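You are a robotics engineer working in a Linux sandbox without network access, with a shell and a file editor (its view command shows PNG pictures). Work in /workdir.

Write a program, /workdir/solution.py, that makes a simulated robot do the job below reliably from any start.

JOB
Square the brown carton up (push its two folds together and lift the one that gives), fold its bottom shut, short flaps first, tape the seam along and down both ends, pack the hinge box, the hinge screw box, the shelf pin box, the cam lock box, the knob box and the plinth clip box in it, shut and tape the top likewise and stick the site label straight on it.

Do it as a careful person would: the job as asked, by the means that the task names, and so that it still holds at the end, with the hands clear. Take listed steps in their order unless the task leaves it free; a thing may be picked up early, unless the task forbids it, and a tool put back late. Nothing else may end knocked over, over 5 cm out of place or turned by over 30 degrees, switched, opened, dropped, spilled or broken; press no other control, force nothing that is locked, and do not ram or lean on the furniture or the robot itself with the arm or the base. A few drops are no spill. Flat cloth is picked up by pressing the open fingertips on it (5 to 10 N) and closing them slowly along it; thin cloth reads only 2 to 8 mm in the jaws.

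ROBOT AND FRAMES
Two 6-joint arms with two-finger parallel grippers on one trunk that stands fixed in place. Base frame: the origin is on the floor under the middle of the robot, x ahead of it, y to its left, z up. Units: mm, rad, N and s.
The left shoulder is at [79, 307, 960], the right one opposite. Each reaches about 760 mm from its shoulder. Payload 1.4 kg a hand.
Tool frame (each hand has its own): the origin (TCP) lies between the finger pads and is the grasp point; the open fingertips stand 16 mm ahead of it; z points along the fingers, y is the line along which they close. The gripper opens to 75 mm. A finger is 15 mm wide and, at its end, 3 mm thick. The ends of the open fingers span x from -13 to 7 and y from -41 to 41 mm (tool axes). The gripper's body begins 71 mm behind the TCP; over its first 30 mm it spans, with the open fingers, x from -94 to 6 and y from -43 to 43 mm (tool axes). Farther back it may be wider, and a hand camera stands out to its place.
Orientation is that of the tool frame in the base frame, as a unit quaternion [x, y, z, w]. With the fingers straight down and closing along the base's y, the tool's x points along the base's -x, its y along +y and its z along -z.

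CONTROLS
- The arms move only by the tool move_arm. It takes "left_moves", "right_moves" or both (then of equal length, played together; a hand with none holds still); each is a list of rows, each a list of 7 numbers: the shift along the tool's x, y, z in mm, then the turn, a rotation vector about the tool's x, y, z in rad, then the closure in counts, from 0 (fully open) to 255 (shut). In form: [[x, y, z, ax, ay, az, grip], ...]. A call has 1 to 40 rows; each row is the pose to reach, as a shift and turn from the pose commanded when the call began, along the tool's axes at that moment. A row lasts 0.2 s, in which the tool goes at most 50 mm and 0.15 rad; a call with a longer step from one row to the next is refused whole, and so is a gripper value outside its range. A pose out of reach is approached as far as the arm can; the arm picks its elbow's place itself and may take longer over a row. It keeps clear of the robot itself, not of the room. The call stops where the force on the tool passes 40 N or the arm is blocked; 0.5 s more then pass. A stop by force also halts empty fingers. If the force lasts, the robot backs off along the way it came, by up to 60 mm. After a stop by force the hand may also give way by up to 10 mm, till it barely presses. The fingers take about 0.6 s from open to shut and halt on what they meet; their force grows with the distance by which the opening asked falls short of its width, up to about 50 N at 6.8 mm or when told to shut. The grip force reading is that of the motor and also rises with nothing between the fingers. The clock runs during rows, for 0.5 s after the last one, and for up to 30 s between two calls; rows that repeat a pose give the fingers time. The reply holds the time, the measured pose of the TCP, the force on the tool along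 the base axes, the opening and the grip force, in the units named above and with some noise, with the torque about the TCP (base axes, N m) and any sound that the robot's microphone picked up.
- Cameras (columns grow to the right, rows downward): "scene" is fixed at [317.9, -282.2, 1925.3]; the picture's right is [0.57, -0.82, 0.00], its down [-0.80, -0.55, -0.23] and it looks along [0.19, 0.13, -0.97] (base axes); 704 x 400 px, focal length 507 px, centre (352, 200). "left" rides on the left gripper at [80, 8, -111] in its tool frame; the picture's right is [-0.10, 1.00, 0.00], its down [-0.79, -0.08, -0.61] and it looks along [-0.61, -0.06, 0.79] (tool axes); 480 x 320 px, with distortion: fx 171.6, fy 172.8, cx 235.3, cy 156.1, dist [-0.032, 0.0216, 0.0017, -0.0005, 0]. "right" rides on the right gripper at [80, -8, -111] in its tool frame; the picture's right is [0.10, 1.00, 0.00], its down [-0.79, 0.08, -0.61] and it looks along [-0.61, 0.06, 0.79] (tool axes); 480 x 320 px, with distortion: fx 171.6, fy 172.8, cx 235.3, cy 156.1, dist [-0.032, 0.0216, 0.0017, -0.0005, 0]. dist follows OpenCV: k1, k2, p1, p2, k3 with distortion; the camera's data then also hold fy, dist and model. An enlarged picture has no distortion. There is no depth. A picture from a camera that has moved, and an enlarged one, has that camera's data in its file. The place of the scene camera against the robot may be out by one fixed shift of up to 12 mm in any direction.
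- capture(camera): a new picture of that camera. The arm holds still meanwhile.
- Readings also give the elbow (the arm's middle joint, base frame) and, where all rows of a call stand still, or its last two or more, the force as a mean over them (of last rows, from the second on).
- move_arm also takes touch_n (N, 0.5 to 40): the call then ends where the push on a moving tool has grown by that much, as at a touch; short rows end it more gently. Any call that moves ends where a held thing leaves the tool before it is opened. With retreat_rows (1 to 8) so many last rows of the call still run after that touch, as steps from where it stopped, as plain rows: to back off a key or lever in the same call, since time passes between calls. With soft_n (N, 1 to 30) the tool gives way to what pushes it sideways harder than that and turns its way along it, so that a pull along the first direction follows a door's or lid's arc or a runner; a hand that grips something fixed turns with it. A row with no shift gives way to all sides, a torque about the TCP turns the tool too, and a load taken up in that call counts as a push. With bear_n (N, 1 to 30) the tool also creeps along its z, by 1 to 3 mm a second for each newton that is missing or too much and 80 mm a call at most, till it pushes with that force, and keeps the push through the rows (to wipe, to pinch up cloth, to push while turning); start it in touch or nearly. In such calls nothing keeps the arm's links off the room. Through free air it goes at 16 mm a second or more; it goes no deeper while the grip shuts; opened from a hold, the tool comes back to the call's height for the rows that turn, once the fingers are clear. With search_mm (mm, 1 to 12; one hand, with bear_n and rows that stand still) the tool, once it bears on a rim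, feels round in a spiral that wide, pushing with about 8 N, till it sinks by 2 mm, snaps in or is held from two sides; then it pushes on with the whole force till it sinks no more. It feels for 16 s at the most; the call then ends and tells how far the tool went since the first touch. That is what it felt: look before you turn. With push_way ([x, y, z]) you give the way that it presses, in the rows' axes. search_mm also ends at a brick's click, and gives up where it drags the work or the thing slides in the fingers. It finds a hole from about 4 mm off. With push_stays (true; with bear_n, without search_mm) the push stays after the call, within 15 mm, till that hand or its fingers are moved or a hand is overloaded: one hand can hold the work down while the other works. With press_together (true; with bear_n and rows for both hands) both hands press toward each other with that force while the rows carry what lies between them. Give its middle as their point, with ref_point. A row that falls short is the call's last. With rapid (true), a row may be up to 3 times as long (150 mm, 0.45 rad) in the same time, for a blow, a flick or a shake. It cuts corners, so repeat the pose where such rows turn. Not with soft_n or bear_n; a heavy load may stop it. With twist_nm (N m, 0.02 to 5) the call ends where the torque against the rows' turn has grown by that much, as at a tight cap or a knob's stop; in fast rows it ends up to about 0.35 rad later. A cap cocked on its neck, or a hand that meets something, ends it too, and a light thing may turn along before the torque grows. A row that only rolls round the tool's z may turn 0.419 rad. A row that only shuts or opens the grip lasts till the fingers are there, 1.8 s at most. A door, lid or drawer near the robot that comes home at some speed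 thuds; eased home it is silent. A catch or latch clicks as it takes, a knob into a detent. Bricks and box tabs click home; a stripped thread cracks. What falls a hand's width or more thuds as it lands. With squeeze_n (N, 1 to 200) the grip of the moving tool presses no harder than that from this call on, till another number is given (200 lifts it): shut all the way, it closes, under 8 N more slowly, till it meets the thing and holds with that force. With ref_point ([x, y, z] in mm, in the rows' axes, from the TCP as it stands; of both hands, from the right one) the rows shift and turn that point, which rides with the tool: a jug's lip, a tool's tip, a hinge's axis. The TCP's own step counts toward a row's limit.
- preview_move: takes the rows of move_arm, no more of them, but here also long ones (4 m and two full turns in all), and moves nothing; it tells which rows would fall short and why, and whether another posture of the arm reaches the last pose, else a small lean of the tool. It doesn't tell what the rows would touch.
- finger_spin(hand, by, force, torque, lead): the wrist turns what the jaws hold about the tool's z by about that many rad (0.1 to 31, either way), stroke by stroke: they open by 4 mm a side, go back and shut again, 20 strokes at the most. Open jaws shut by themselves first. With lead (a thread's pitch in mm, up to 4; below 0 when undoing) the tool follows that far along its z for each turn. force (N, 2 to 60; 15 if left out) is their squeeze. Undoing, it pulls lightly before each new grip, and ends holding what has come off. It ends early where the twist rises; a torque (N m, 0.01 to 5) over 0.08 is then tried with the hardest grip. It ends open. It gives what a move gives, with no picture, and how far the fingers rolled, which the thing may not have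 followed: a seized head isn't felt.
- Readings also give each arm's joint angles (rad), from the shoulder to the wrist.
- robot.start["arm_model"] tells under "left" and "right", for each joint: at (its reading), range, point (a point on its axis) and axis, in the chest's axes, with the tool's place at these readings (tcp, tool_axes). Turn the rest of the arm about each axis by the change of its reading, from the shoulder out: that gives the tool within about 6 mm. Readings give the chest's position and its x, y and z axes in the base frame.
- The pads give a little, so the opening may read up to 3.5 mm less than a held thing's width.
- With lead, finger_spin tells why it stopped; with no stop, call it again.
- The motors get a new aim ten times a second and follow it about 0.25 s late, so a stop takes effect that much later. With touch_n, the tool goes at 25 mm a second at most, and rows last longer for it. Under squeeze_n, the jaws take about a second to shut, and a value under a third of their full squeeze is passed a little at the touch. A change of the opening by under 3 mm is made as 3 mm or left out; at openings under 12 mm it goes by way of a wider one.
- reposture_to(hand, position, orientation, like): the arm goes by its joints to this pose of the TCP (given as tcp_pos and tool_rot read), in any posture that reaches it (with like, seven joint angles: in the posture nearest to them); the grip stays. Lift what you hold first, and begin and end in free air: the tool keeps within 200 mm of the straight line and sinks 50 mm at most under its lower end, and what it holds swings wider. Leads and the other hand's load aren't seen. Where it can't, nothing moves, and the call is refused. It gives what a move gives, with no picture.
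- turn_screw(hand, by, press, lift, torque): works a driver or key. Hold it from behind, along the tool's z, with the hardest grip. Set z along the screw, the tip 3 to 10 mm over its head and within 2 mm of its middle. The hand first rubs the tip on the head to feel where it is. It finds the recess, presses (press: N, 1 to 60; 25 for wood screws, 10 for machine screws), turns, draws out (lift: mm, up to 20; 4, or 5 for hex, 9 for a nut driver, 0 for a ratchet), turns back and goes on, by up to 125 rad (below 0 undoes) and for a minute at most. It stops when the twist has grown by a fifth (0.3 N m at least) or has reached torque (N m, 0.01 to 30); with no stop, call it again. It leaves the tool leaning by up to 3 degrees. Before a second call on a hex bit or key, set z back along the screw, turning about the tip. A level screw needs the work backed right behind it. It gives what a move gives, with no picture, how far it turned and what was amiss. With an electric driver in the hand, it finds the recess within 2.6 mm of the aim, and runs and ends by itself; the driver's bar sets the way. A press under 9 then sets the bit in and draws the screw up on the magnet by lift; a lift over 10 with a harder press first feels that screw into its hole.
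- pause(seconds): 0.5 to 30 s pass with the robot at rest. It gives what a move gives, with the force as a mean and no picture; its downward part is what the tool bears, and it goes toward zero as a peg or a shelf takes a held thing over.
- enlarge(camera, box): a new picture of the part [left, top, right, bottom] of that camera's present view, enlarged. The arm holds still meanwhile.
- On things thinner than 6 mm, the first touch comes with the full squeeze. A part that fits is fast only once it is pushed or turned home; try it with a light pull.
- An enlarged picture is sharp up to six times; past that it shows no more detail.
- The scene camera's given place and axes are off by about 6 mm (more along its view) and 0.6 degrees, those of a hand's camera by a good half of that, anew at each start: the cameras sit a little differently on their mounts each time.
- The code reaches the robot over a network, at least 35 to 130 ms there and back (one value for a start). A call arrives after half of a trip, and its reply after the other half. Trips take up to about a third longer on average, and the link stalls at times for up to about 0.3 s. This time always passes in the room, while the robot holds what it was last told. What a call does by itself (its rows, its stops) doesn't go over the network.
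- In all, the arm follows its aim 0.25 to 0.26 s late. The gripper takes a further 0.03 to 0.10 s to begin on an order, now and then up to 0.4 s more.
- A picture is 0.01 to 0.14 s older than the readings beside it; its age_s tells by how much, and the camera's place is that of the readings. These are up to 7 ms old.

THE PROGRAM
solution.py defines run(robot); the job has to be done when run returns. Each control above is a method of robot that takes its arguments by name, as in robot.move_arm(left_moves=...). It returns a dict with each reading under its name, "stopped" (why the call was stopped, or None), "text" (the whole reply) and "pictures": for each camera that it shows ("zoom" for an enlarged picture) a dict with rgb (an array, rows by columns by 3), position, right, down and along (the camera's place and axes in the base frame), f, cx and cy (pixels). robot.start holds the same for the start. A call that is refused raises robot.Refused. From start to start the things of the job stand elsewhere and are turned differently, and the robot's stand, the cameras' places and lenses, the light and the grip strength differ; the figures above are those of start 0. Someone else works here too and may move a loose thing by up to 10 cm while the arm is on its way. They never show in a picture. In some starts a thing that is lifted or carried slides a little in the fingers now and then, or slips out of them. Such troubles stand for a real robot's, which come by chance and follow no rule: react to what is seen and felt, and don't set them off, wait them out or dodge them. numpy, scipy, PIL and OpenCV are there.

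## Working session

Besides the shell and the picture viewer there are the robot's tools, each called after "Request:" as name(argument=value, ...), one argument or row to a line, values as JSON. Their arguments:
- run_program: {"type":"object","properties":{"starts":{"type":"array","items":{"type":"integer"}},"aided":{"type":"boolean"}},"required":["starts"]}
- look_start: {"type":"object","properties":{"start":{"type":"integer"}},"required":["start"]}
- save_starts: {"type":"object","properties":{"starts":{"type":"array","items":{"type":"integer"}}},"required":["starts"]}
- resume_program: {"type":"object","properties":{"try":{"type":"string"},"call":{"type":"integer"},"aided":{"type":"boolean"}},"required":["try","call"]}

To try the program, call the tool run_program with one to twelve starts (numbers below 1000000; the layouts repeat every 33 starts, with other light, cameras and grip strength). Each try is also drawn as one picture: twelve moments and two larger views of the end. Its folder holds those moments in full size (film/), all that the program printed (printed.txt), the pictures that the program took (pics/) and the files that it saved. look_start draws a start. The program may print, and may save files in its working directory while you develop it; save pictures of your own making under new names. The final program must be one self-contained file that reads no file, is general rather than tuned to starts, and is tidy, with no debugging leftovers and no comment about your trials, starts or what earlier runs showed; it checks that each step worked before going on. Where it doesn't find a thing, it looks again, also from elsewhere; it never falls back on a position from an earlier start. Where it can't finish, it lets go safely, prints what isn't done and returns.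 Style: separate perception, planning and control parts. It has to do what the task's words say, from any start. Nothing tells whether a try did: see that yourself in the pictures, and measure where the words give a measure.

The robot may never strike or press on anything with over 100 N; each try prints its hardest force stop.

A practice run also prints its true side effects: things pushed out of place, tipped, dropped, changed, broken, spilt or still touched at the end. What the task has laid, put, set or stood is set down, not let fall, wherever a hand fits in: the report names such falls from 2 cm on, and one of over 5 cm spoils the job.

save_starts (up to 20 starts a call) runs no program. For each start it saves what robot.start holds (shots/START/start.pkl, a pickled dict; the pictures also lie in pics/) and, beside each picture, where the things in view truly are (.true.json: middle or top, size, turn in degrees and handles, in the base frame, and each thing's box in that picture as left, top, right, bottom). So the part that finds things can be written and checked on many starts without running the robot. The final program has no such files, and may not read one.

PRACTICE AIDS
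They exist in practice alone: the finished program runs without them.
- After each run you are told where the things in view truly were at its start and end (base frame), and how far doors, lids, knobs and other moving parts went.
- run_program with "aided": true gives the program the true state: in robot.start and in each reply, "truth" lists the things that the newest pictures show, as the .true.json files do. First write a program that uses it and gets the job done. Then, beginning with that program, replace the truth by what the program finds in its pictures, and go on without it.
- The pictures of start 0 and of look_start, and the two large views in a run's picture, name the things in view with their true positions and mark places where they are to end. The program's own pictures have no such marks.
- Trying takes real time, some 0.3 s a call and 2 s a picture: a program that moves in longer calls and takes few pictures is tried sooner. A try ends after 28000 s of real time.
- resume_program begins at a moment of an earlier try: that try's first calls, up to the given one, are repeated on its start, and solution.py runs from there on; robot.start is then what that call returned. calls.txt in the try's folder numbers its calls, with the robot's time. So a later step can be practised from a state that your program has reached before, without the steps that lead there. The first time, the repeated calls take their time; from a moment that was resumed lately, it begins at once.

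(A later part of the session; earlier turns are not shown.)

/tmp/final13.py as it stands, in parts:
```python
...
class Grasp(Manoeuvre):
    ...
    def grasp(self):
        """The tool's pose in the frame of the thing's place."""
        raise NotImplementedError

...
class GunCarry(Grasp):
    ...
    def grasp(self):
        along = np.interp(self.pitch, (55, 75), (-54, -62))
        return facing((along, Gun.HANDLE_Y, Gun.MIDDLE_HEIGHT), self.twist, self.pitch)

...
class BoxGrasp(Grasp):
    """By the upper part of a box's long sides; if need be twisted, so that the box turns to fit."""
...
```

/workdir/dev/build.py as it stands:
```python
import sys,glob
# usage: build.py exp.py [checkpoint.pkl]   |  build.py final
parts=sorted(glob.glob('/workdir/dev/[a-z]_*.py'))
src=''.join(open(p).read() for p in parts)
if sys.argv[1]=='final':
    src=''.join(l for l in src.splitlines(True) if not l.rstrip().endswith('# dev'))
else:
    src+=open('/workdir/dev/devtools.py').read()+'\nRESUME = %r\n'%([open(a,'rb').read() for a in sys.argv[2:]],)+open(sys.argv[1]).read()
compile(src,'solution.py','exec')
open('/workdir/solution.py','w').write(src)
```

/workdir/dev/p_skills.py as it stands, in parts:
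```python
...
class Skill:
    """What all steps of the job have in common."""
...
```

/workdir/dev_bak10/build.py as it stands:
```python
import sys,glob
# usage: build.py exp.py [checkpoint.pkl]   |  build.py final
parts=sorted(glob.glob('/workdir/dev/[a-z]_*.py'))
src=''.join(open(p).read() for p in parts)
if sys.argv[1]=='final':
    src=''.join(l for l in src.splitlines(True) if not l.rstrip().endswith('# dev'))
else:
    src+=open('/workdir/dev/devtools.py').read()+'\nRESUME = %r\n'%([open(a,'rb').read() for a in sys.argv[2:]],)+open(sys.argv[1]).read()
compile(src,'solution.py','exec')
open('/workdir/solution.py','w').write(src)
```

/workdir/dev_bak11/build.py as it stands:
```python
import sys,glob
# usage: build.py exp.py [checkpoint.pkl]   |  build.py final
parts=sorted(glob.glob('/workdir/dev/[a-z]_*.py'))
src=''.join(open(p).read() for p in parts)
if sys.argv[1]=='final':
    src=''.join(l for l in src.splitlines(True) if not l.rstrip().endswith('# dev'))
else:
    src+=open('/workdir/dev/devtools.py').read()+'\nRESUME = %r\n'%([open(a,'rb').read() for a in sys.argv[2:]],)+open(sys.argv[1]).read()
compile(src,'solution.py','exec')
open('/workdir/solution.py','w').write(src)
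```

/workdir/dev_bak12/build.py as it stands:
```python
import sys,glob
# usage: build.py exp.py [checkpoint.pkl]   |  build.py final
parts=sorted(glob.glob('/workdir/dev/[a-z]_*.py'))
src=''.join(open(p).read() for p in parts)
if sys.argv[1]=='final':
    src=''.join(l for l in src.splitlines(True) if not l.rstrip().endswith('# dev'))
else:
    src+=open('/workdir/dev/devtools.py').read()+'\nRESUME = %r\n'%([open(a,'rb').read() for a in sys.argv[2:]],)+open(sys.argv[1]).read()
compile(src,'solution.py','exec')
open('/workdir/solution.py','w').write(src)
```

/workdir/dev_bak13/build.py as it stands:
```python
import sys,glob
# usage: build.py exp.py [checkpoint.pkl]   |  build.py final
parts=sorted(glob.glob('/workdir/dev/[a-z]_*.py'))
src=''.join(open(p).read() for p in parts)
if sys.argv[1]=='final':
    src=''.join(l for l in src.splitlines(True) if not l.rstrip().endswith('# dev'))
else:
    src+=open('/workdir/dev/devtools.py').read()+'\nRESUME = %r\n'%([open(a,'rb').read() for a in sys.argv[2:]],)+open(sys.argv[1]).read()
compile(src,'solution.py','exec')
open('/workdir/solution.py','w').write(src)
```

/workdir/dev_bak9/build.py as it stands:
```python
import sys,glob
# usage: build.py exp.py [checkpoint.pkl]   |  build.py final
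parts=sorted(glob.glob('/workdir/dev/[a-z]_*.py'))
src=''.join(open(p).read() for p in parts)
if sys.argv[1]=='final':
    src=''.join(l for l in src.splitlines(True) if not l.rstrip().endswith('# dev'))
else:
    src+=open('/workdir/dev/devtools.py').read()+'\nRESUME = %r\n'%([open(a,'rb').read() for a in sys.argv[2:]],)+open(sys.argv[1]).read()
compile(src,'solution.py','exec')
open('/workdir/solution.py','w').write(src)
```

```bash
cd /workdir/dev; grep "checkpoint 13" ../runs/133_start145/log.txt; cat > exp/slide.py <<'E'
LAST = 16
_seize = Skill.seize
def seize(self, thing, grasp):
    if not isinstance(thing, Box) or grasp.side != 'right': return _seize(self, thing, grasp)
    old = BoxGrasp.at
    BoxGrasp.at = lambda s, up, opening: old(s, max(up, 16), opening)
    try: return _seize(self, thing, grasp)
    finally: BoxGrasp.at = old
Skill.seize = seize
E
python3 build.py exp/slide.py ../runs/133_start145/cp_13.pkl
```

```text
== checkpoint 13 call 306 t492 -> pack
```

Request:
resume_program(
  try="133_start145",
  call=306,
  aided=true,
)

```text
start 145: the program ran to its end; ended at 791 s after 182 calls; force stops 0; side effects: none; picture: runs/144_start145/film.png
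truly, at the start (base frame, mm): brown carton middle [395.0, -220.0, 742.0], turned -90.0 degrees; hinge box middle [438.0, 201.0, 758.0], turned 6.0 degrees; brown carton inside top [350.0, -220.0, 828.0], turned -90.0 degrees; hinge screw box middle [255.0, 36.0, 756.0], turned -116.0 degrees; shelf pin box middle [282.0, -38.0, 754.0], turned -89.0 degrees; cam lock box middle [386.0, 72.0, 757.0], turned 141.0 degrees; knob box middle [291.0, 173.0, 759.0], turned -16.0 degrees; plinth clip box middle [392.0, -38.0, 757.0], turned -89.0 degrees; site label middle [515.0, 25.0, 815.0], turned -90.0 degrees; brown carton left bottom flap middle [305.0, -185.0, 749.0], turned to 0.0 degrees (shut 90.0, open 0.0); brown carton front bottom flap middle [301.0, -220.0, 742.0], turned to 0.0 degrees (shut 90.0, open 0.0); brown carton left wall middle [395.0, -185.0, 749.0], turned to 2.0 degrees (shut 90.0, open 0.0); brown carton left top flap middle [485.0, -185.0, 749.0], turned to 0.0 degrees (shut 90.0, open 0.0); brown carton back bottom flap middle [301.0, -390.0, 752.0], turned to 0.0 degrees (shut 90.0, open 0.0); brown carton front top flap middle [489.0, -220.0, 742.0], turned to 0.0 degrees (shut 90.0, open 0.0); label feeder middle [541.0, 25.0, 777.0], turned -90.0 degrees
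truly, at the end (base frame, mm): brown carton middle [566.0, -259.0, 792.0], turned -66.0 degrees; hinge box middle [485.0, -373.0, 765.0], turned -155.0 degrees; brown carton inside top [486.0, -294.0, 748.0], turned -66.0 degrees; hinge screw box middle [547.0, -352.0, 763.0], turned 26.0 degrees; shelf pin box middle [460.0, -303.0, 759.0], turned -155.0 degrees; cam lock box middle [512.0, -283.0, 762.0], turned 24.0 degrees; knob box middle [459.0, -321.0, 799.0], turned -157.0 degrees; plinth clip box middle [518.0, -298.0, 797.0], turned -157.0 degrees; site label middle [515.0, 25.0, 815.0], turned -90.0 degrees; brown carton left top flap middle [457.0, -224.0, 841.0], turned to 87.2 degrees (shut 90.0, open 0.0); brown carton left wall middle [438.0, -185.0, 792.0], turned to 88.3 degrees (shut 90.0, open 0.0); brown carton back top flap middle [409.0, -334.0, 886.0], turned to -0.4 degrees (shut 90.0, open 0.0); brown carton front top flap middle [566.0, -259.0, 886.0], turned to 0.3 degrees (shut 90.0, open 0.0); brown carton left bottom flap middle [457.0, -224.0, 745.0], turned to 89.7 degrees (shut 90.0, open 0.0); brown carton back wall middle [409.0, -334.0, 792.0], turned to 91.7 degrees (shut 90.0, open 0.0); brown carton right top flap middle [520.0, -374.0, 861.0], turned to 60.1 degrees (shut 90.0, open 0.0)
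truly, parts that move: brown carton left bottom flap turns from 90 (shut) to 0 (open) degrees: 0 at the start, 0 to 163.9 on the way, 89.7 at the end; brown carton front bottom flap turns from 90 (shut) to 0 (open) degrees: 0 at the start, -1.2 to 90.3 on the way, 90 at the end; brown carton left wall turns from 90 (shut) to 0 (open) degrees: 2 at the start, 2 to 135 on the way, 88.3 at the end; brown carton left top flap turns from 90 (shut) to 0 (open) degrees: 0 at the start, -1.5 to 163.2 on the way, 87.2 at the end; brown carton back bottom flap turns from 90 (shut) to 0 (open) degrees: 0 at the start, -3.9 to 90.3 on the way, 90 at the end; brown carton front top flap turns from 90 (shut) to 0 (open) degrees: 0 at the start, -2.5 to 1.8 on the way, 0.3 at the end; brown carton back wall turns from 90 (shut) to 0 (open) degrees: 178 at the start, 45 to 178 on the way, 91.7 at the end; brown carton back top flap turns from 90 (shut) to 0 (open) degrees: 0 at the start, -0.6 to 2.6 on the way, -0.4 at the end
The carton is packed, taped and labelled.
```

```bash
cd /workdir; grep -E "off \[|missing|TROUBLE|!!|GAVE" runs/144_start145/log.txt | cut -c1-150
```

```text
   off [-2.  -0.9 16.4]
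   missing False slot 490,-375,747 -67 ([487.0, -372.0, 765.0], -156.0, 0)
   off [ 3.8 -1.6 14.2]
   missing False slot 543,-358,747 -66 ([547.0, -351.0, 763.0], 26.0, 0)
   off [ 2.9 -1.7 13.7]
   missing False slot 461,-302,747 -67 ([462.0, -302.0, 760.0], -157.0, 3)
   off [-0.7 -2.4 14. ]
   missing False slot 513,-283,747 -67 ([512.0, -282.0, 763.0], 24.0, 3)
   off [ 1.5 -1.1 13.9]
   missing False slot 461,-326,782 -67 ([459.0, -321.0, 799.0], -157.0, 9)
   off [ 0.8 -0.3 13.4]
   missing False slot 520,-300,780 -67 ([518.0, -297.0, 797.0], -157.0, 1)
   !! 482 stopped in row 9 (right hand): the held thing left the tool
```

```bash
cd /workdir/dev; python3 build.py final; cd /workdir; grep -nE "# dev|[^.]log\(|peek\(|truth|open\(|pickle|imwrite" solution.py; awk 'length>120' solution.py; python3 dev/unused.py; wc solution.py; cp -r dev dev_bak14; ls
```

```text
arg more_seeds 748 seeds
arg spot 1377 sign
  3508  18964 168123 solution.py
__pycache__
callpics.py
dev
dev_bak1
dev_bak10
dev_bak11
dev_bak12
dev_bak13
dev_bak14
dev_bak2
dev_bak3
dev_bak4
dev_bak5
dev_bak6
dev_bak7
dev_bak8
dev_bak9
dev_old
ends.py
montage.py
pics
runs
scenes.py
shots
solution.py
start0
tr.sh
```

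Request:
run_program(
  starts=[180,181,182,183,184,185,186,187],
)

```text
start 180: the program ran to its end; ended at 959 s after 616 calls; force stops 0; side effects: none; picture: runs/145_start180/film.png
truly, at the start (base frame, mm): hinge box middle [309.0, 264.0, 758.0], turned 123.0 degrees; brown carton inside top [400.0, -120.0, 828.0], turned -90.0 degrees; hinge screw box middle [440.0, 311.0, 756.0], turned 75.0 degrees; shelf pin box middle [317.0, 40.0, 754.0], turned -16.0 degrees; cam lock box middle [345.0, 163.0, 757.0], turned -34.0 degrees; knob box middle [442.0, 141.0, 759.0], turned -92.0 degrees; plinth clip box middle [455.0, 44.0, 757.0], turned -126.0 degrees; site label middle [565.0, 125.0, 815.0], turned -90.0 degrees; brown carton left bottom flap middle [355.0, -85.0, 749.0], turned to 0.0 degrees (shut 90.0, open 0.0); brown carton front bottom flap middle [351.0, -120.0, 742.0], turned to 0.0 degrees (shut 90.0, open 0.0); brown carton left wall middle [445.0, -85.0, 749.0], turned to 2.0 degrees (shut 90.0, open 0.0); brown carton back bottom flap middle [351.0, -290.0, 752.0], turned to 0.0 degrees (shut 90.0, open 0.0); brown carton back wall middle [445.0, -290.0, 752.0], turned to 178.0 degrees (shut 90.0, open 0.0); label feeder middle [591.0, 125.0, 777.0], turned -90.0 degrees; brown carton left top flap middle [535.0, -85.0, 749.0], turned to 0.0 degrees (shut 90.0, open 0.0); brown carton front top flap middle [539.0, -120.0, 742.0], turned to 0.0 degrees (shut 90.0, open 0.0)
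truly, at the end (base frame, mm): hinge box middle [506.0, -360.0, 765.0], turned 22.0 degrees; brown carton inside top [508.0, -283.0, 748.0], turned -67.0 degrees; hinge screw box middle [570.0, -343.0, 763.0], turned 23.0 degrees; shelf pin box middle [476.0, -290.0, 759.0], turned -156.0 degrees; cam lock box middle [533.0, -273.0, 762.0], turned -156.0 degrees; knob box middle [481.0, -307.0, 799.0], turned -157.0 degrees; plinth clip box middle [539.0, -287.0, 797.0], turned -156.0 degrees; site label middle [474.0, -301.0, 845.0], turned -157.0 degrees
truly, parts that move: brown carton left bottom flap turns from 90 (shut) to 0 (open) degrees: 0 at the start, 0 to 163.6 on the way, 89.7 at the end; brown carton front bottom flap turns from 90 (shut) to 0 (open) degrees: 0 at the start, -1.3 to 90.3 on the way, 90 at the end; brown carton left wall turns from 90 (shut) to 0 (open) degrees: 2 at the start, 2 to 135 on the way, 89.7 at the end; brown carton back bottom flap turns from 90 (shut) to 0 (open) degrees: 0 at the start, -5.6 to 90.3 on the way, 90 at the end; brown carton back wall turns from 90 (shut) to 0 (open) degrees: 178 at the start, 45 to 178 on the way, 90.3 at the end; brown carton left top flap turns from 90 (shut) to 0 (open) degrees: 0 at the start, -1.5 to 164.3 on the way, 89.9 at the end; brown carton front top flap turns from 90 (shut) to 0 (open) degrees: 0 at the start, -1.8 to 90.3 on the way, 90.2 at the end; brown carton back top flap turns from 90 (shut) to 0 (open) degrees: 0 at the start, -1 to 90.3 on the way, 90.2 at the end
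Trying again, since the shelf pin box is not where it was.
The carton is packed, taped and labelled.

start 181: the program ran to its end; ended at 968 s after 579 calls; force stops 0; side effects: none; picture: runs/145_start181/film.png
truly, at the start (base frame, mm): brown carton middle [506.0, -263.0, 742.0], turned -71.0 degrees; hinge box middle [368.0, 70.0, 758.0], turned -89.0 degrees; brown carton inside top [464.0, -277.0, 828.0], turned -71.0 degrees; hinge screw box middle [667.0, 41.0, 756.0], turned -113.0 degrees; shelf pin box middle [409.0, 185.0, 754.0], turned 67.0 degrees; cam lock box middle [520.0, 141.0, 757.0], turned -74.0 degrees; knob box middle [460.0, -74.0, 759.0], turned 67.0 degrees; plinth clip box middle [342.0, -32.0, 757.0], turned -31.0 degrees; site label middle [672.0, -73.0, 815.0], turned -95.0 degrees; brown carton left bottom flap middle [409.0, -258.0, 749.0], turned to 0.0 degrees (shut 90.0, open 0.0); brown carton front bottom flap middle [417.0, -293.0, 742.0], turned to 0.0 degrees (shut 90.0, open 0.0); brown carton left wall middle [495.0, -229.0, 749.0], turned to 2.0 degrees (shut 90.0, open 0.0); brown carton back bottom flap middle [471.0, -454.0, 752.0], turned to 0.0 degrees (shut 90.0, open 0.0); brown carton left top flap middle [580.0, -201.0, 749.0], turned to 0.0 degrees (shut 90.0, open 0.0); brown carton front top flap middle [595.0, -233.0, 742.0], turned to 0.0 degrees (shut 90.0, open 0.0); brown carton back wall middle [560.0, -424.0, 752.0], turned to 178.0 degrees (shut 90.0, open 0.0)
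truly, at the end (base frame, mm): brown carton middle [571.0, -295.0, 792.0], turned -66.0 degrees; hinge box middle [492.0, -407.0, 765.0], turned -157.0 degrees; brown carton inside top [491.0, -330.0, 748.0], turned -66.0 degrees; hinge screw box middle [555.0, -388.0, 763.0], turned -156.0 degrees; shelf pin box middle [464.0, -338.0, 757.0], turned 26.0 degrees; cam lock box middle [517.0, -318.0, 762.0], turned -154.0 degrees; knob box middle [463.0, -351.0, 798.0], turned 23.0 degrees; plinth clip box middle [524.0, -336.0, 797.0], turned -155.0 degrees; site label middle [460.0, -351.0, 845.0], turned -156.0 degrees
truly, parts that move: brown carton left bottom flap turns from 90 (shut) to 0 (open) degrees: 0 at the start, 0 to 163.5 on the way, 89.7 at the end; brown carton front bottom flap turns from 90 (shut) to 0 (open) degrees: 0 at the start, -1.3 to 90.3 on the way, 90 at the end; brown carton left wall turns from 90 (shut) to 0 (open) degrees: 2 at the start, 2 to 135 on the way, 89.5 at the end; brown carton back bottom flap turns from 90 (shut) to 0 (open) degrees: 0 at the start, -4.3 to 90.3 on the way, 90 at the end; brown carton left top flap turns from 90 (shut) to 0 (open) degrees: 0 at the start, -1.5 to 163 on the way, 89.9 at the end; brown carton front top flap turns from 90 (shut) to 0 (open) degrees: 0 at the start, -1.8 to 90.3 on the way, 90.2 at the end; brown carton back wall turns from 90 (shut) to 0 (open) degrees: 178 at the start, 45 to 178 on the way, 90.5 at the end; brown carton back top flap turns from 90 (shut) to 0 (open) degrees: 0 at the start, -0.8 to 90.3 on the way, 90.2 at the end
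The carton is packed, taped and labelled.

start 182: the program ran to its end; ended at 1037 s after 677 calls; force stops 0; side effects: none; picture: runs/145_start182/film.png
truly, at the start (base frame, mm): brown carton middle [467.0, -259.0, 742.0], turned -98.0 degrees; hinge box middle [295.0, 4.0, 758.0], turned -2.0 degrees; brown carton inside top [423.0, -253.0, 828.0], turned -98.0 degrees; hinge screw box middle [313.0, 170.0, 756.0], turned -57.0 degrees; shelf pin box middle [395.0, -95.0, 754.0], turned 96.0 degrees; cam lock box middle [392.0, 70.0, 757.0], turned -88.0 degrees; knob box middle [392.0, -9.0, 759.0], turned -92.0 degrees; plinth clip box middle [408.0, 165.0, 757.0], turned -151.0 degrees; site label middle [515.0, -25.0, 815.0], turned -90.0 degrees; brown carton left bottom flap middle [383.0, -212.0, 749.0], turned to 0.0 degrees (shut 90.0, open 0.0); brown carton front bottom flap middle [374.0, -246.0, 742.0], turned to 0.0 degrees (shut 90.0, open 0.0); brown carton left wall middle [472.0, -224.0, 749.0], turned to 2.0 degrees (shut 90.0, open 0.0); brown carton back bottom flap middle [351.0, -415.0, 752.0], turned to 0.0 degrees (shut 90.0, open 0.0); brown carton left top flap middle [561.0, -237.0, 749.0], turned to 0.0 degrees (shut 90.0, open 0.0); brown carton back wall middle [444.0, -427.0, 752.0], turned to 178.0 degrees (shut 90.0, open 0.0); label feeder middle [541.0, -25.0, 777.0], turned -90.0 degrees
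truly, at the end (base frame, mm): brown carton middle [531.0, -283.0, 792.0], turned -66.0 degrees; hinge box middle [452.0, -393.0, 765.0], turned -157.0 degrees; hinge screw box middle [515.0, -374.0, 763.0], turned -156.0 degrees; shelf pin box middle [423.0, -326.0, 759.0], turned 26.0 degrees; cam lock box middle [477.0, -305.0, 762.0], turned -155.0 degrees; knob box middle [424.0, -340.0, 799.0], turned -157.0 degrees; plinth clip box middle [485.0, -321.0, 797.0], turned -154.0 degrees; site label middle [420.0, -338.0, 845.0], turned -156.0 degrees; brown carton back wall middle [373.0, -354.0, 792.0], turned to 90.3 degrees (shut 90.0, open 0.0)
truly, parts that move: brown carton left bottom flap turns from 90 (shut) to 0 (open) degrees: 0 at the start, 0 to 165.2 on the way, 89.7 at the end; brown carton front bottom flap turns from 90 (shut) to 0 (open) degrees: 0 at the start, -2.5 to 90.3 on the way, 90 at the end; brown carton left wall turns from 90 (shut) to 0 (open) degrees: 2 at the start, 2 to 135 on the way, 89.7 at the end; brown carton back bottom flap turns from 90 (shut) to 0 (open) degrees: 0 at the start, -4.3 to 90.3 on the way, 90 at the end; brown carton left top flap turns from 90 (shut) to 0 (open) degrees: 0 at the start, -1.5 to 162.6 on the way, 89.9 at the end; brown carton back wall turns from 90 (shut) to 0 (open) degrees: 178 at the start, 45 to 178 on the way, 90.3 at the end; brown carton front top flap turns from 90 (shut) to 0 (open) degrees: 0 at the start, 0 to 90.3 on the way, 90.2 at the end; brown carton back top flap turns from 90 (shut) to 0 (open) degrees: 0 at the start, -1.4 to 90.3 on the way, 90.2 at the end
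Trying again, since stopped in row 6 (left hand): the held thing left the tool; the commanded pose is now the measured one.
Trying again, since stopped in row 6 (right hand): the held thing left the tool; the commanded pose is now the measured one.
Trying again, since stopped in row 8 (right hand): the held thing left the tool; the commanded pose is now the measured one.
The carton is packed, taped and labelled.

start 183: the program ran to its end; ended at 1035 s after 617 calls; force stops 0; side effects: none; picture: runs/145_start183/film.png
truly, at the start (base frame, mm): brown carton middle [341.0, -184.0, 742.0], turned -97.0 degrees; hinge box middle [475.0, 243.0, 758.0], turned 13.0 degrees; brown carton inside top [297.0, -179.0, 828.0], turned -97.0 degrees; hinge screw box middle [308.0, 283.0, 756.0], turned -134.0 degrees; shelf pin box middle [281.0, 28.0, 754.0], turned -76.0 degrees; cam lock box middle [323.0, 178.0, 757.0], turned -85.0 degrees; knob box middle [421.0, 137.0, 759.0], turned -129.0 degrees; plinth clip box middle [428.0, -1.0, 757.0], turned 60.0 degrees; site label middle [550.0, 93.0, 815.0], turned -85.0 degrees; brown carton left wall middle [346.0, -149.0, 749.0], turned to 2.0 degrees (shut 90.0, open 0.0); brown carton left bottom flap middle [257.0, -138.0, 749.0], turned to 0.0 degrees (shut 90.0, open 0.0); brown carton front bottom flap middle [248.0, -172.0, 742.0], turned to 0.0 degrees (shut 90.0, open 0.0); brown carton left top flap middle [435.0, -161.0, 749.0], turned to 0.0 degrees (shut 90.0, open 0.0); brown carton front top flap middle [435.0, -196.0, 742.0], turned to 0.0 degrees (shut 90.0, open 0.0); brown carton back wall middle [320.0, -353.0, 752.0], turned to 178.0 degrees (shut 90.0, open 0.0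); brown carton back bottom flap middle [227.0, -341.0, 752.0], turned to 0.0 degrees (shut 90.0, open 0.0)
truly, at the end (base frame, mm): brown carton middle [533.0, -304.0, 792.0], turned -68.0 degrees; hinge box middle [451.0, -412.0, 765.0], turned 21.0 degrees; brown carton inside top [453.0, -337.0, 748.0], turned -68.0 degrees; hinge screw box middle [516.0, -401.0, 763.0], turned -158.0 degrees; shelf pin box middle [421.0, -343.0, 759.0], turned -155.0 degrees; cam lock box middle [479.0, -325.0, 764.0], turned -153.0 degrees; knob box middle [425.0, -352.0, 799.0], turned -159.0 degrees; plinth clip box middle [486.0, -339.0, 798.0], turned 25.0 degrees; site label middle [421.0, -356.0, 845.0], turned -158.0 degrees; brown carton back wall middle [372.0, -369.0, 792.0], turned to 89.8 degrees (shut 90.0, open 0.0); brown carton back top flap middle [412.0, -352.0, 843.0], turned to 90.2 degrees (shut 90.0, open 0.0)
truly, parts that move: brown carton left wall turns from 90 (shut) to 0 (open) degrees: 2 at the start, 2 to 135 on the way, 90.2 at the end; brown carton left bottom flap turns from 90 (shut) to 0 (open) degrees: 0 at the start, 0 to 164.1 on the way, 89.7 at the end; brown carton front bottom flap turns from 90 (shut) to 0 (open) degrees: 0 at the start, -1.4 to 90.3 on the way, 90 at the end; brown carton left top flap turns from 90 (shut) to 0 (open) degrees: 0 at the start, -1.5 to 159.3 on the way, 89.9 at the end; brown carton front top flap turns from 90 (shut) to 0 (open) degrees: 0 at the start, -1.8 to 90.3 on the way, 90.2 at the end; brown carton back wall turns from 90 (shut) to 0 (open) degrees: 178 at the start, 45 to 178 on the way, 89.8 at the end; brown carton back bottom flap turns from 90 (shut) to 0 (open) degrees: 0 at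 the start, -7.7 to 90.3 on the way, 90 at the end; brown carton back top flap turns from 90 (shut) to 0 (open) degrees: 0 at the start, -0.2 to 90.3 on the way, 90.2 at the end
The carton is packed, taped and labelled.

start 184: the program ran to its end; ended at 967 s after 604 calls; force stops 0; side effects: none; picture: runs/145_start184/film.png
truly, at the start (base frame, mm): brown carton middle [471.0, -203.0, 742.0], turned -70.0 degrees; hinge box middle [372.0, 243.0, 758.0], turned 164.0 degrees; brown carton inside top [429.0, -218.0, 828.0], turned -70.0 degrees; hinge screw box middle [403.0, 86.0, 756.0], turned -88.0 degrees; shelf pin box middle [334.0, -41.0, 754.0], turned -96.0 degrees; cam lock box middle [506.0, 233.0, 757.0], turned -103.0 degrees; knob box middle [551.0, 89.0, 759.0], turned -97.0 degrees; plinth clip box middle [519.0, -8.0, 757.0], turned 110.0 degrees; site label middle [662.0, 26.0, 815.0], turned -67.0 degrees; brown carton left bottom flap middle [375.0, -201.0, 749.0], turned to 0.0 degrees (shut 90.0, open 0.0); brown carton front bottom flap middle [383.0, -235.0, 742.0], turned to 0.0 degrees (shut 90.0, open 0.0); brown carton left wall middle [459.0, -170.0, 749.0], turned to 2.0 degrees (shut 90.0, open 0.0); brown carton left top flap middle [543.0, -139.0, 749.0], turned to 0.0 degrees (shut 90.0, open 0.0); brown carton front top flap middle [559.0, -170.0, 742.0], turned to 0.0 degrees (shut 90.0, open 0.0); brown carton back bottom flap middle [442.0, -395.0, 752.0], turned to 0.0 degrees (shut 90.0, open 0.0); brown carton back wall middle [530.0, -362.0, 752.0], turned to 178.0 degrees (shut 90.0, open 0.0)
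truly, at the end (base frame, mm): brown carton middle [562.0, -272.0, 792.0], turned -67.0 degrees; hinge box middle [481.0, -381.0, 765.0], turned 23.0 degrees; brown carton inside top [483.0, -306.0, 748.0], turned -67.0 degrees; hinge screw box middle [544.0, -363.0, 763.0], turned -156.0 degrees; shelf pin box middle [455.0, -312.0, 759.0], turned -156.0 degrees; cam lock box middle [511.0, -295.0, 762.0], turned -155.0 degrees; knob box middle [455.0, -327.0, 799.0], turned -157.0 degrees; plinth clip box middle [516.0, -310.0, 797.0], turned 23.0 degrees; site label middle [451.0, -325.0, 845.0], turned -157.0 degrees
truly, parts that move: brown carton left bottom flap turns from 90 (shut) to 0 (open) degrees: 0 at the start, 0 to 161.8 on the way, 89.7 at the end; brown carton front bottom flap turns from 90 (shut) to 0 (open) degrees: 0 at the start, -2.1 to 90.3 on the way, 90 at the end; brown carton left wall turns from 90 (shut) to 0 (open) degrees: 2 at the start, 2 to 135 on the way, 89.5 at the end; brown carton left top flap turns from 90 (shut) to 0 (open) degrees: 0 at the start, -1.4 to 160.1 on the way, 89.9 at the end; brown carton front top flap turns from 90 (shut) to 0 (open) degrees: 0 at the start, -1.9 to 90.3 on the way, 90.2 at the end; brown carton back bottom flap turns from 90 (shut) to 0 (open) degrees: 0 at the start, -3.9 to 90.3 on the way, 90 at the end; brown carton back wall turns from 90 (shut) to 0 (open) degrees: 178 at the start, 45 to 178 on the way, 90.5 at the end; brown carton right bottom flap turns from 90 (shut) to 0 (open) degrees: -0 at the start, -0 to 167.3 on the way, 89.7 at the end
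The carton is packed, taped and labelled.

start 185: the program ran to its end; ended at 981 s after 589 calls; force stops 0; side effects: none; picture: runs/145_start185/film.png
truly, at the start (base frame, mm): hinge box middle [386.0, 227.0, 758.0], turned -98.0 degrees; brown carton inside top [492.0, -140.0, 828.0], turned -103.0 degrees; hinge screw box middle [390.0, 141.0, 756.0], turned -104.0 degrees; shelf pin box middle [401.0, 41.0, 754.0], turned -81.0 degrees; cam lock box middle [555.0, 269.0, 757.0], turned -76.0 degrees; knob box middle [511.0, 143.0, 759.0], turned -107.0 degrees; plinth clip box middle [525.0, 29.0, 757.0], turned -92.0 degrees; site label middle [629.0, 104.0, 815.0], turned -66.0 degrees; brown carton front bottom flap middle [444.0, -129.0, 742.0], turned to 0.0 degrees (shut 90.0, open 0.0); brown carton left bottom flap middle [455.0, -96.0, 749.0], turned to 0.0 degrees (shut 90.0, open 0.0); brown carton back bottom flap middle [406.0, -295.0, 752.0], turned to 0.0 degrees (shut 90.0, open 0.0); brown carton left wall middle [543.0, -115.0, 749.0], turned to 2.0 degrees (shut 90.0, open 0.0); brown carton back wall middle [498.0, -315.0, 752.0], turned to 178.0 degrees (shut 90.0, open 0.0); label feeder middle [653.0, 114.0, 777.0], turned -66.0 degrees; brown carton left top flap middle [631.0, -135.0, 749.0], turned to 0.0 degrees (shut 90.0, open 0.0); brown carton front top flap middle [627.0, -170.0, 742.0], turned to 0.0 degrees (shut 90.0, open 0.0)
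truly, at the end (base frame, mm): hinge box middle [473.0, -427.0, 765.0], turned -160.0 degrees; brown carton inside top [471.0, -346.0, 748.0], turned -70.0 degrees; hinge screw box middle [538.0, -411.0, 763.0], turned -159.0 degrees; shelf pin box middle [448.0, -350.0, 757.0], turned -159.0 degrees; cam lock box middle [502.0, -335.0, 762.0], turned -159.0 degrees; knob box middle [441.0, -363.0, 797.0], turned -158.0 degrees; plinth clip box middle [505.0, -350.0, 796.0], turned -159.0 degrees; site label middle [440.0, -365.0, 845.0], turned -160.0 degrees; brown carton back wall middle [390.0, -378.0, 792.0], turned to 90.6 degrees (shut 90.0, open 0.0)
truly, parts that move: brown carton front bottom flap turns from 90 (shut) to 0 (open) degrees: 0 at the start, -1.5 to 90.3 on the way, 90 at the end; brown carton left bottom flap turns from 90 (shut) to 0 (open) degrees: 0 at the start, 0 to 165.2 on the way, 89.7 at the end; brown carton back bottom flap turns from 90 (shut) to 0 (open) degrees: 0 at the start, -1.8 to 90.3 on the way, 90 at the end; brown carton left wall turns from 90 (shut) to 0 (open) degrees: 2 at the start, 2 to 135 on the way, 89.4 at the end; brown carton back wall turns from 90 (shut) to 0 (open) degrees: 178 at the start, 45 to 178 on the way, 90.6 at the end; brown carton left top flap turns from 90 (shut) to 0 (open) degrees: 0 at the start, -1.4 to 162.5 on the way, 89.9 at the end; brown carton front top flap turns from 90 (shut) to 0 (open) degrees: 0 at the start, -1.6 to 90.3 on the way, 90.2 at the end; brown carton back top flap turns from 90 (shut) to 0 (open) degrees: 0 at the start, -1 to 90.3 on the way, 90.2 at the end
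The carton is packed, taped and labelled.

start 186: the program ran to its end; ended at 1052 s after 686 calls; force stops 0; side effects: none; picture: runs/145_start186/film.png
truly, at the start (base frame, mm): brown carton middle [495.0, -220.0, 742.0], turned -90.0 degrees; hinge box middle [382.0, 120.0, 758.0], turned -88.0 degrees; brown carton inside top [450.0, -220.0, 828.0], turned -90.0 degrees; hinge screw box middle [349.0, 50.0, 756.0], turned 98.0 degrees; shelf pin box middle [365.0, 194.0, 754.0], turned 104.0 degrees; cam lock box middle [580.0, 141.0, 757.0], turned 11.0 degrees; knob box middle [484.0, 156.0, 759.0], turned 102.0 degrees; plinth clip box middle [487.0, 46.0, 757.0], turned 69.0 degrees; site label middle [615.0, 25.0, 815.0], turned -90.0 degrees; brown carton left bottom flap middle [405.0, -185.0, 749.0], turned to 0.0 degrees (shut 90.0, open 0.0); brown carton front bottom flap middle [401.0, -220.0, 742.0], turned to 0.0 degrees (shut 90.0, open 0.0); brown carton left wall middle [495.0, -185.0, 749.0], turned to 2.0 degrees (shut 90.0, open 0.0); brown carton back bottom flap middle [401.0, -390.0, 752.0], turned to 0.0 degrees (shut 90.0, open 0.0); brown carton right bottom flap middle [405.0, -425.0, 745.0], turned to -0.0 degrees (shut 90.0, open 0.0); brown carton back wall middle [495.0, -390.0, 752.0], turned to 178.0 degrees (shut 90.0, open 0.0); brown carton left top flap middle [585.0, -185.0, 749.0], turned to 0.0 degrees (shut 90.0, open 0.0)
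truly, at the end (base frame, mm): brown carton middle [542.0, -263.0, 792.0], turned -65.0 degrees; hinge box middle [464.0, -375.0, 765.0], turned -155.0 degrees; hinge screw box middle [527.0, -356.0, 763.0], turned 25.0 degrees; shelf pin box middle [434.0, -306.0, 759.0], turned 27.0 degrees; cam lock box middle [489.0, -287.0, 762.0], turned -154.0 degrees; knob box middle [436.0, -322.0, 799.0], turned 25.0 degrees; plinth clip box middle [495.0, -302.0, 797.0], turned 27.0 degrees; site label middle [615.0, 25.0, 815.0], turned -90.0 degrees; brown carton back wall middle [385.0, -337.0, 792.0], turned to 90.6 degrees (shut 90.0, open 0.0)
truly, parts that move: brown carton left bottom flap turns from 90 (shut) to 0 (open) degrees: 0 at the start, 0 to 165.4 on the way, 89.7 at the end; brown carton front bottom flap turns from 90 (shut) to 0 (open) degrees: 0 at the start, -2.5 to 90.3 on the way, 90 at the end; brown carton left wall turns from 90 (shut) to 0 (open) degrees: 2 at the start, 2 to 135 on the way, 89.4 at the end; brown carton back bottom flap turns from 90 (shut) to 0 (open) degrees: 0 at the start, -1.9 to 90.3 on the way, 90 at the end; brown carton right bottom flap turns from 90 (shut) to 0 (open) degrees: -0 at the start, -0 to 167.2 on the way, 89.7 at the end; brown carton back wall turns from 90 (shut) to 0 (open) degrees: 178 at the start, 45 to 178 on the way, 90.6 at the end; brown carton left top flap turns from 90 (shut) to 0 (open) degrees: 0 at the start, -1.5 to 163.2 on the way, 87.9 at the end; brown carton front top flap turns from 90 (shut) to 0 (open) degrees: 0 at the start, -1.8 to 90.3 on the way, 53.4 at the end
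Trying again, since the carton did not open.
Trying again, since stopped in row 16 (right hand): the held thing left the tool; the commanded pose is now the measured one.
Trying again, since the hands have no room to work on the tape gun.
Trying again, since the hands have no room to work on the tape gun.
Trying again, since the hands have no room to work on the tape gun.
Trying again, since the hands have no room to work on the tape gun.
Trying again, since the hands have no room to work on the tape gun.
Trying again, since the hands have no room to work on the tape gun.
Trying again, since the hands have no room to work on the tape gun.
Trying again, since the hands have no room to work on the tape gun.
Trying again, since the hands have no room to work on the tape gun.
Trying again, since the hands have no room to work on the tape gun.
Trying again, since the hands have no room to work on the tape gun.
Trying again, since the hands have no room to work on the tape gun.
Trying again, since the hands have no room to work on the tape gun.
Trying again, since the hands have no room to work on the tape gun.
Trying again, since the hands have no room to work on the tape gun.
Stopped, since the hands have no room to work on the tape gun. Not done: tape the top, stick the label on, smooth the label down, put the tape gun back, take the hands away.

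start 187: the program ran to its end; ended at 953 s after 579 calls; force stops 0; side effects: none; picture: runs/145_start187/film.png
truly, at the start (base frame, mm): brown carton middle [445.0, -220.0, 742.0], turned -90.0 degrees; hinge box middle [341.0, 190.0, 758.0], turned -101.0 degrees; brown carton inside top [400.0, -220.0, 828.0], turned -90.0 degrees; hinge screw box middle [332.0, 41.0, 756.0], turned -92.0 degrees; shelf pin box middle [332.0, -38.0, 754.0], turned -89.0 degrees; cam lock box middle [442.0, 120.0, 757.0], turned -88.0 degrees; knob box middle [447.0, 22.0, 759.0], turned -115.0 degrees; plinth clip box middle [476.0, 203.0, 757.0], turned -145.0 degrees; site label middle [565.0, 25.0, 815.0], turned -90.0 degrees; brown carton left bottom flap middle [355.0, -185.0, 749.0], turned to 0.0 degrees (shut 90.0, open 0.0); brown carton front bottom flap middle [351.0, -220.0, 742.0], turned to 0.0 degrees (shut 90.0, open 0.0); brown carton left wall middle [445.0, -185.0, 749.0], turned to 2.0 degrees (shut 90.0, open 0.0); brown carton back bottom flap middle [351.0, -390.0, 752.0], turned to 0.0 degrees (shut 90.0, open 0.0); brown carton left top flap middle [535.0, -185.0, 749.0], turned to 0.0 degrees (shut 90.0, open 0.0); brown carton back wall middle [445.0, -390.0, 752.0], turned to 178.0 degrees (shut 90.0, open 0.0); brown carton front top flap middle [539.0, -220.0, 742.0], turned to 0.0 degrees (shut 90.0, open 0.0)
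truly, at the end (base frame, mm): brown carton middle [569.0, -302.0, 792.0], turned -66.0 degrees; hinge box middle [489.0, -411.0, 765.0], turned 23.0 degrees; brown carton inside top [490.0, -337.0, 748.0], turned -66.0 degrees; hinge screw box middle [553.0, -395.0, 763.0], turned -156.0 degrees; shelf pin box middle [461.0, -343.0, 759.0], turned -154.0 degrees; cam lock box middle [515.0, -322.0, 762.0], turned -154.0 degrees; knob box middle [461.0, -357.0, 799.0], turned 24.0 degrees; plinth clip box middle [522.0, -340.0, 797.0], turned -154.0 degrees; site label middle [458.0, -359.0, 845.0], turned -156.0 degrees; brown carton back wall middle [411.0, -374.0, 792.0], turned to 90.5 degrees (shut 90.0, open 0.0)
truly, parts that move: brown carton left bottom flap turns from 90 (shut) to 0 (open) degrees: 0 at the start, 0 to 166.2 on the way, 89.7 at the end; brown carton front bottom flap turns from 90 (shut) to 0 (open) degrees: 0 at the start, -1.3 to 90.3 on the way, 90 at the end; brown carton left wall turns from 90 (shut) to 0 (open) degrees: 2 at the start, 2 to 135 on the way, 89.5 at the end; brown carton back bottom flap turns from 90 (shut) to 0 (open) degrees: 0 at the start, -4.9 to 90.3 on the way, 90 at the end; brown carton left top flap turns from 90 (shut) to 0 (open) degrees: 0 at the start, -1.5 to 164.5 on the way, 90 at the end; brown carton back wall turns from 90 (shut) to 0 (open) degrees: 178 at the start, 45 to 178 on the way, 90.5 at the end; brown carton front top flap turns from 90 (shut) to 0 (open) degrees: 0 at the start, -2.8 to 90.3 on the way, 90.2 at the end; brown carton back top flap turns from 90 (shut) to 0 (open) degrees: 0 at the start, -0.9 to 90.3 on the way, 90.2 at the end
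The carton is packed, taped and labelled.
```

View /workdir/runs/145_start186/film.png

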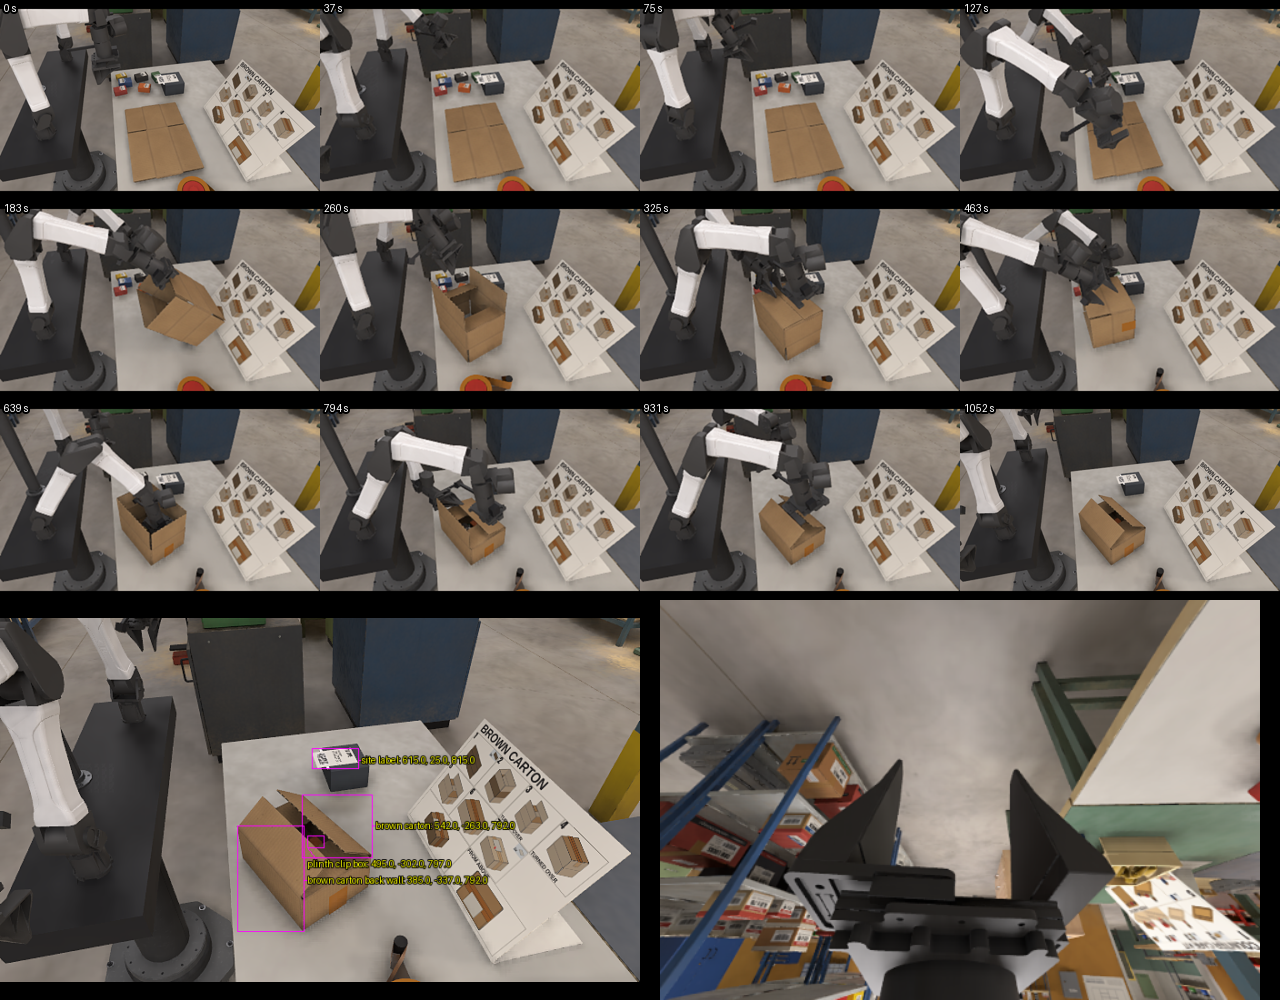

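```bash
cd /workdir/runs/145_start186; ls; grep -n "left the tool" calls.txt | tail -5 | cut -c1-250; tail -70 calls.txt | cut -c1-170
```

```text
calls.txt
film
film.png
pics
printed.txt
solution.py
617 954.2 s move_arm
618 957.0 s move_arm
619 958.3 s move_arm
620 958.4 s enlarge
621 958.4 s enlarge
622 961.5 s move_arm
623 963.0 s move_arm
624 963.1 s enlarge
625 963.1 s enlarge
626 965.8 s move_arm
627 967.5 s move_arm
628 967.6 s enlarge
629 967.6 s enlarge
630 970.2 s move_arm
631 971.6 s move_arm
632 973.4 s move_arm
633 975.1 s move_arm
634 976.5 s move_arm
635 980.3 s move_arm
636 983.5 s move_arm
637 985.0 s move_arm
638 985.1 s enlarge
639 985.1 s enlarge
640 985.2 s enlarge
641 989.7 s move_arm
642 989.8 s enlarge
643 989.9 s enlarge
644 989.9 s enlarge
645 992.9 s move_arm
646 994.5 s move_arm
647 994.5 s enlarge
648 994.6 s enlarge
649 994.7 s enlarge
650 995.0 s enlarge
651 995.0 s enlarge
652 995.1 s enlarge
653 999.1 s move_arm
654 1002.7 s move_arm
655 1003.7 s move_arm
656 1006.2 s move_arm
657 1008.1 s move_arm
658 1008.2 s enlarge
659 1008.2 s enlarge
660 1008.3 s enlarge
661 1008.4 s enlarge
662 1012.9 s move_arm
663 1015.7 s move_arm
664 1017.0 s move_arm
665 1017.1 s enlarge
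666 1017.1 s enlarge
667 1020.2 s move_arm
668 1022.0 s move_arm
669 1022.0 s enlarge
670 1022.1 s enlarge
671 1024.7 s move_arm
672 1026.4 s move_arm
673 1026.5 s enlarge
674 1026.5 s enlarge
675 1029.1 s move_arm
676 1030.5 s move_arm
677 1032.3 s move_arm
678 1034.0 s move_arm
679 1035.4 s move_arm
680 1036.2 s move_arm
681 1037.9 s move_arm
682 1039.3 s move_arm
683 1044.1 s move_arm
684 1045.4 s move_arm
685 1049.4 s move_arm
686 1051.9 s move_arm
```

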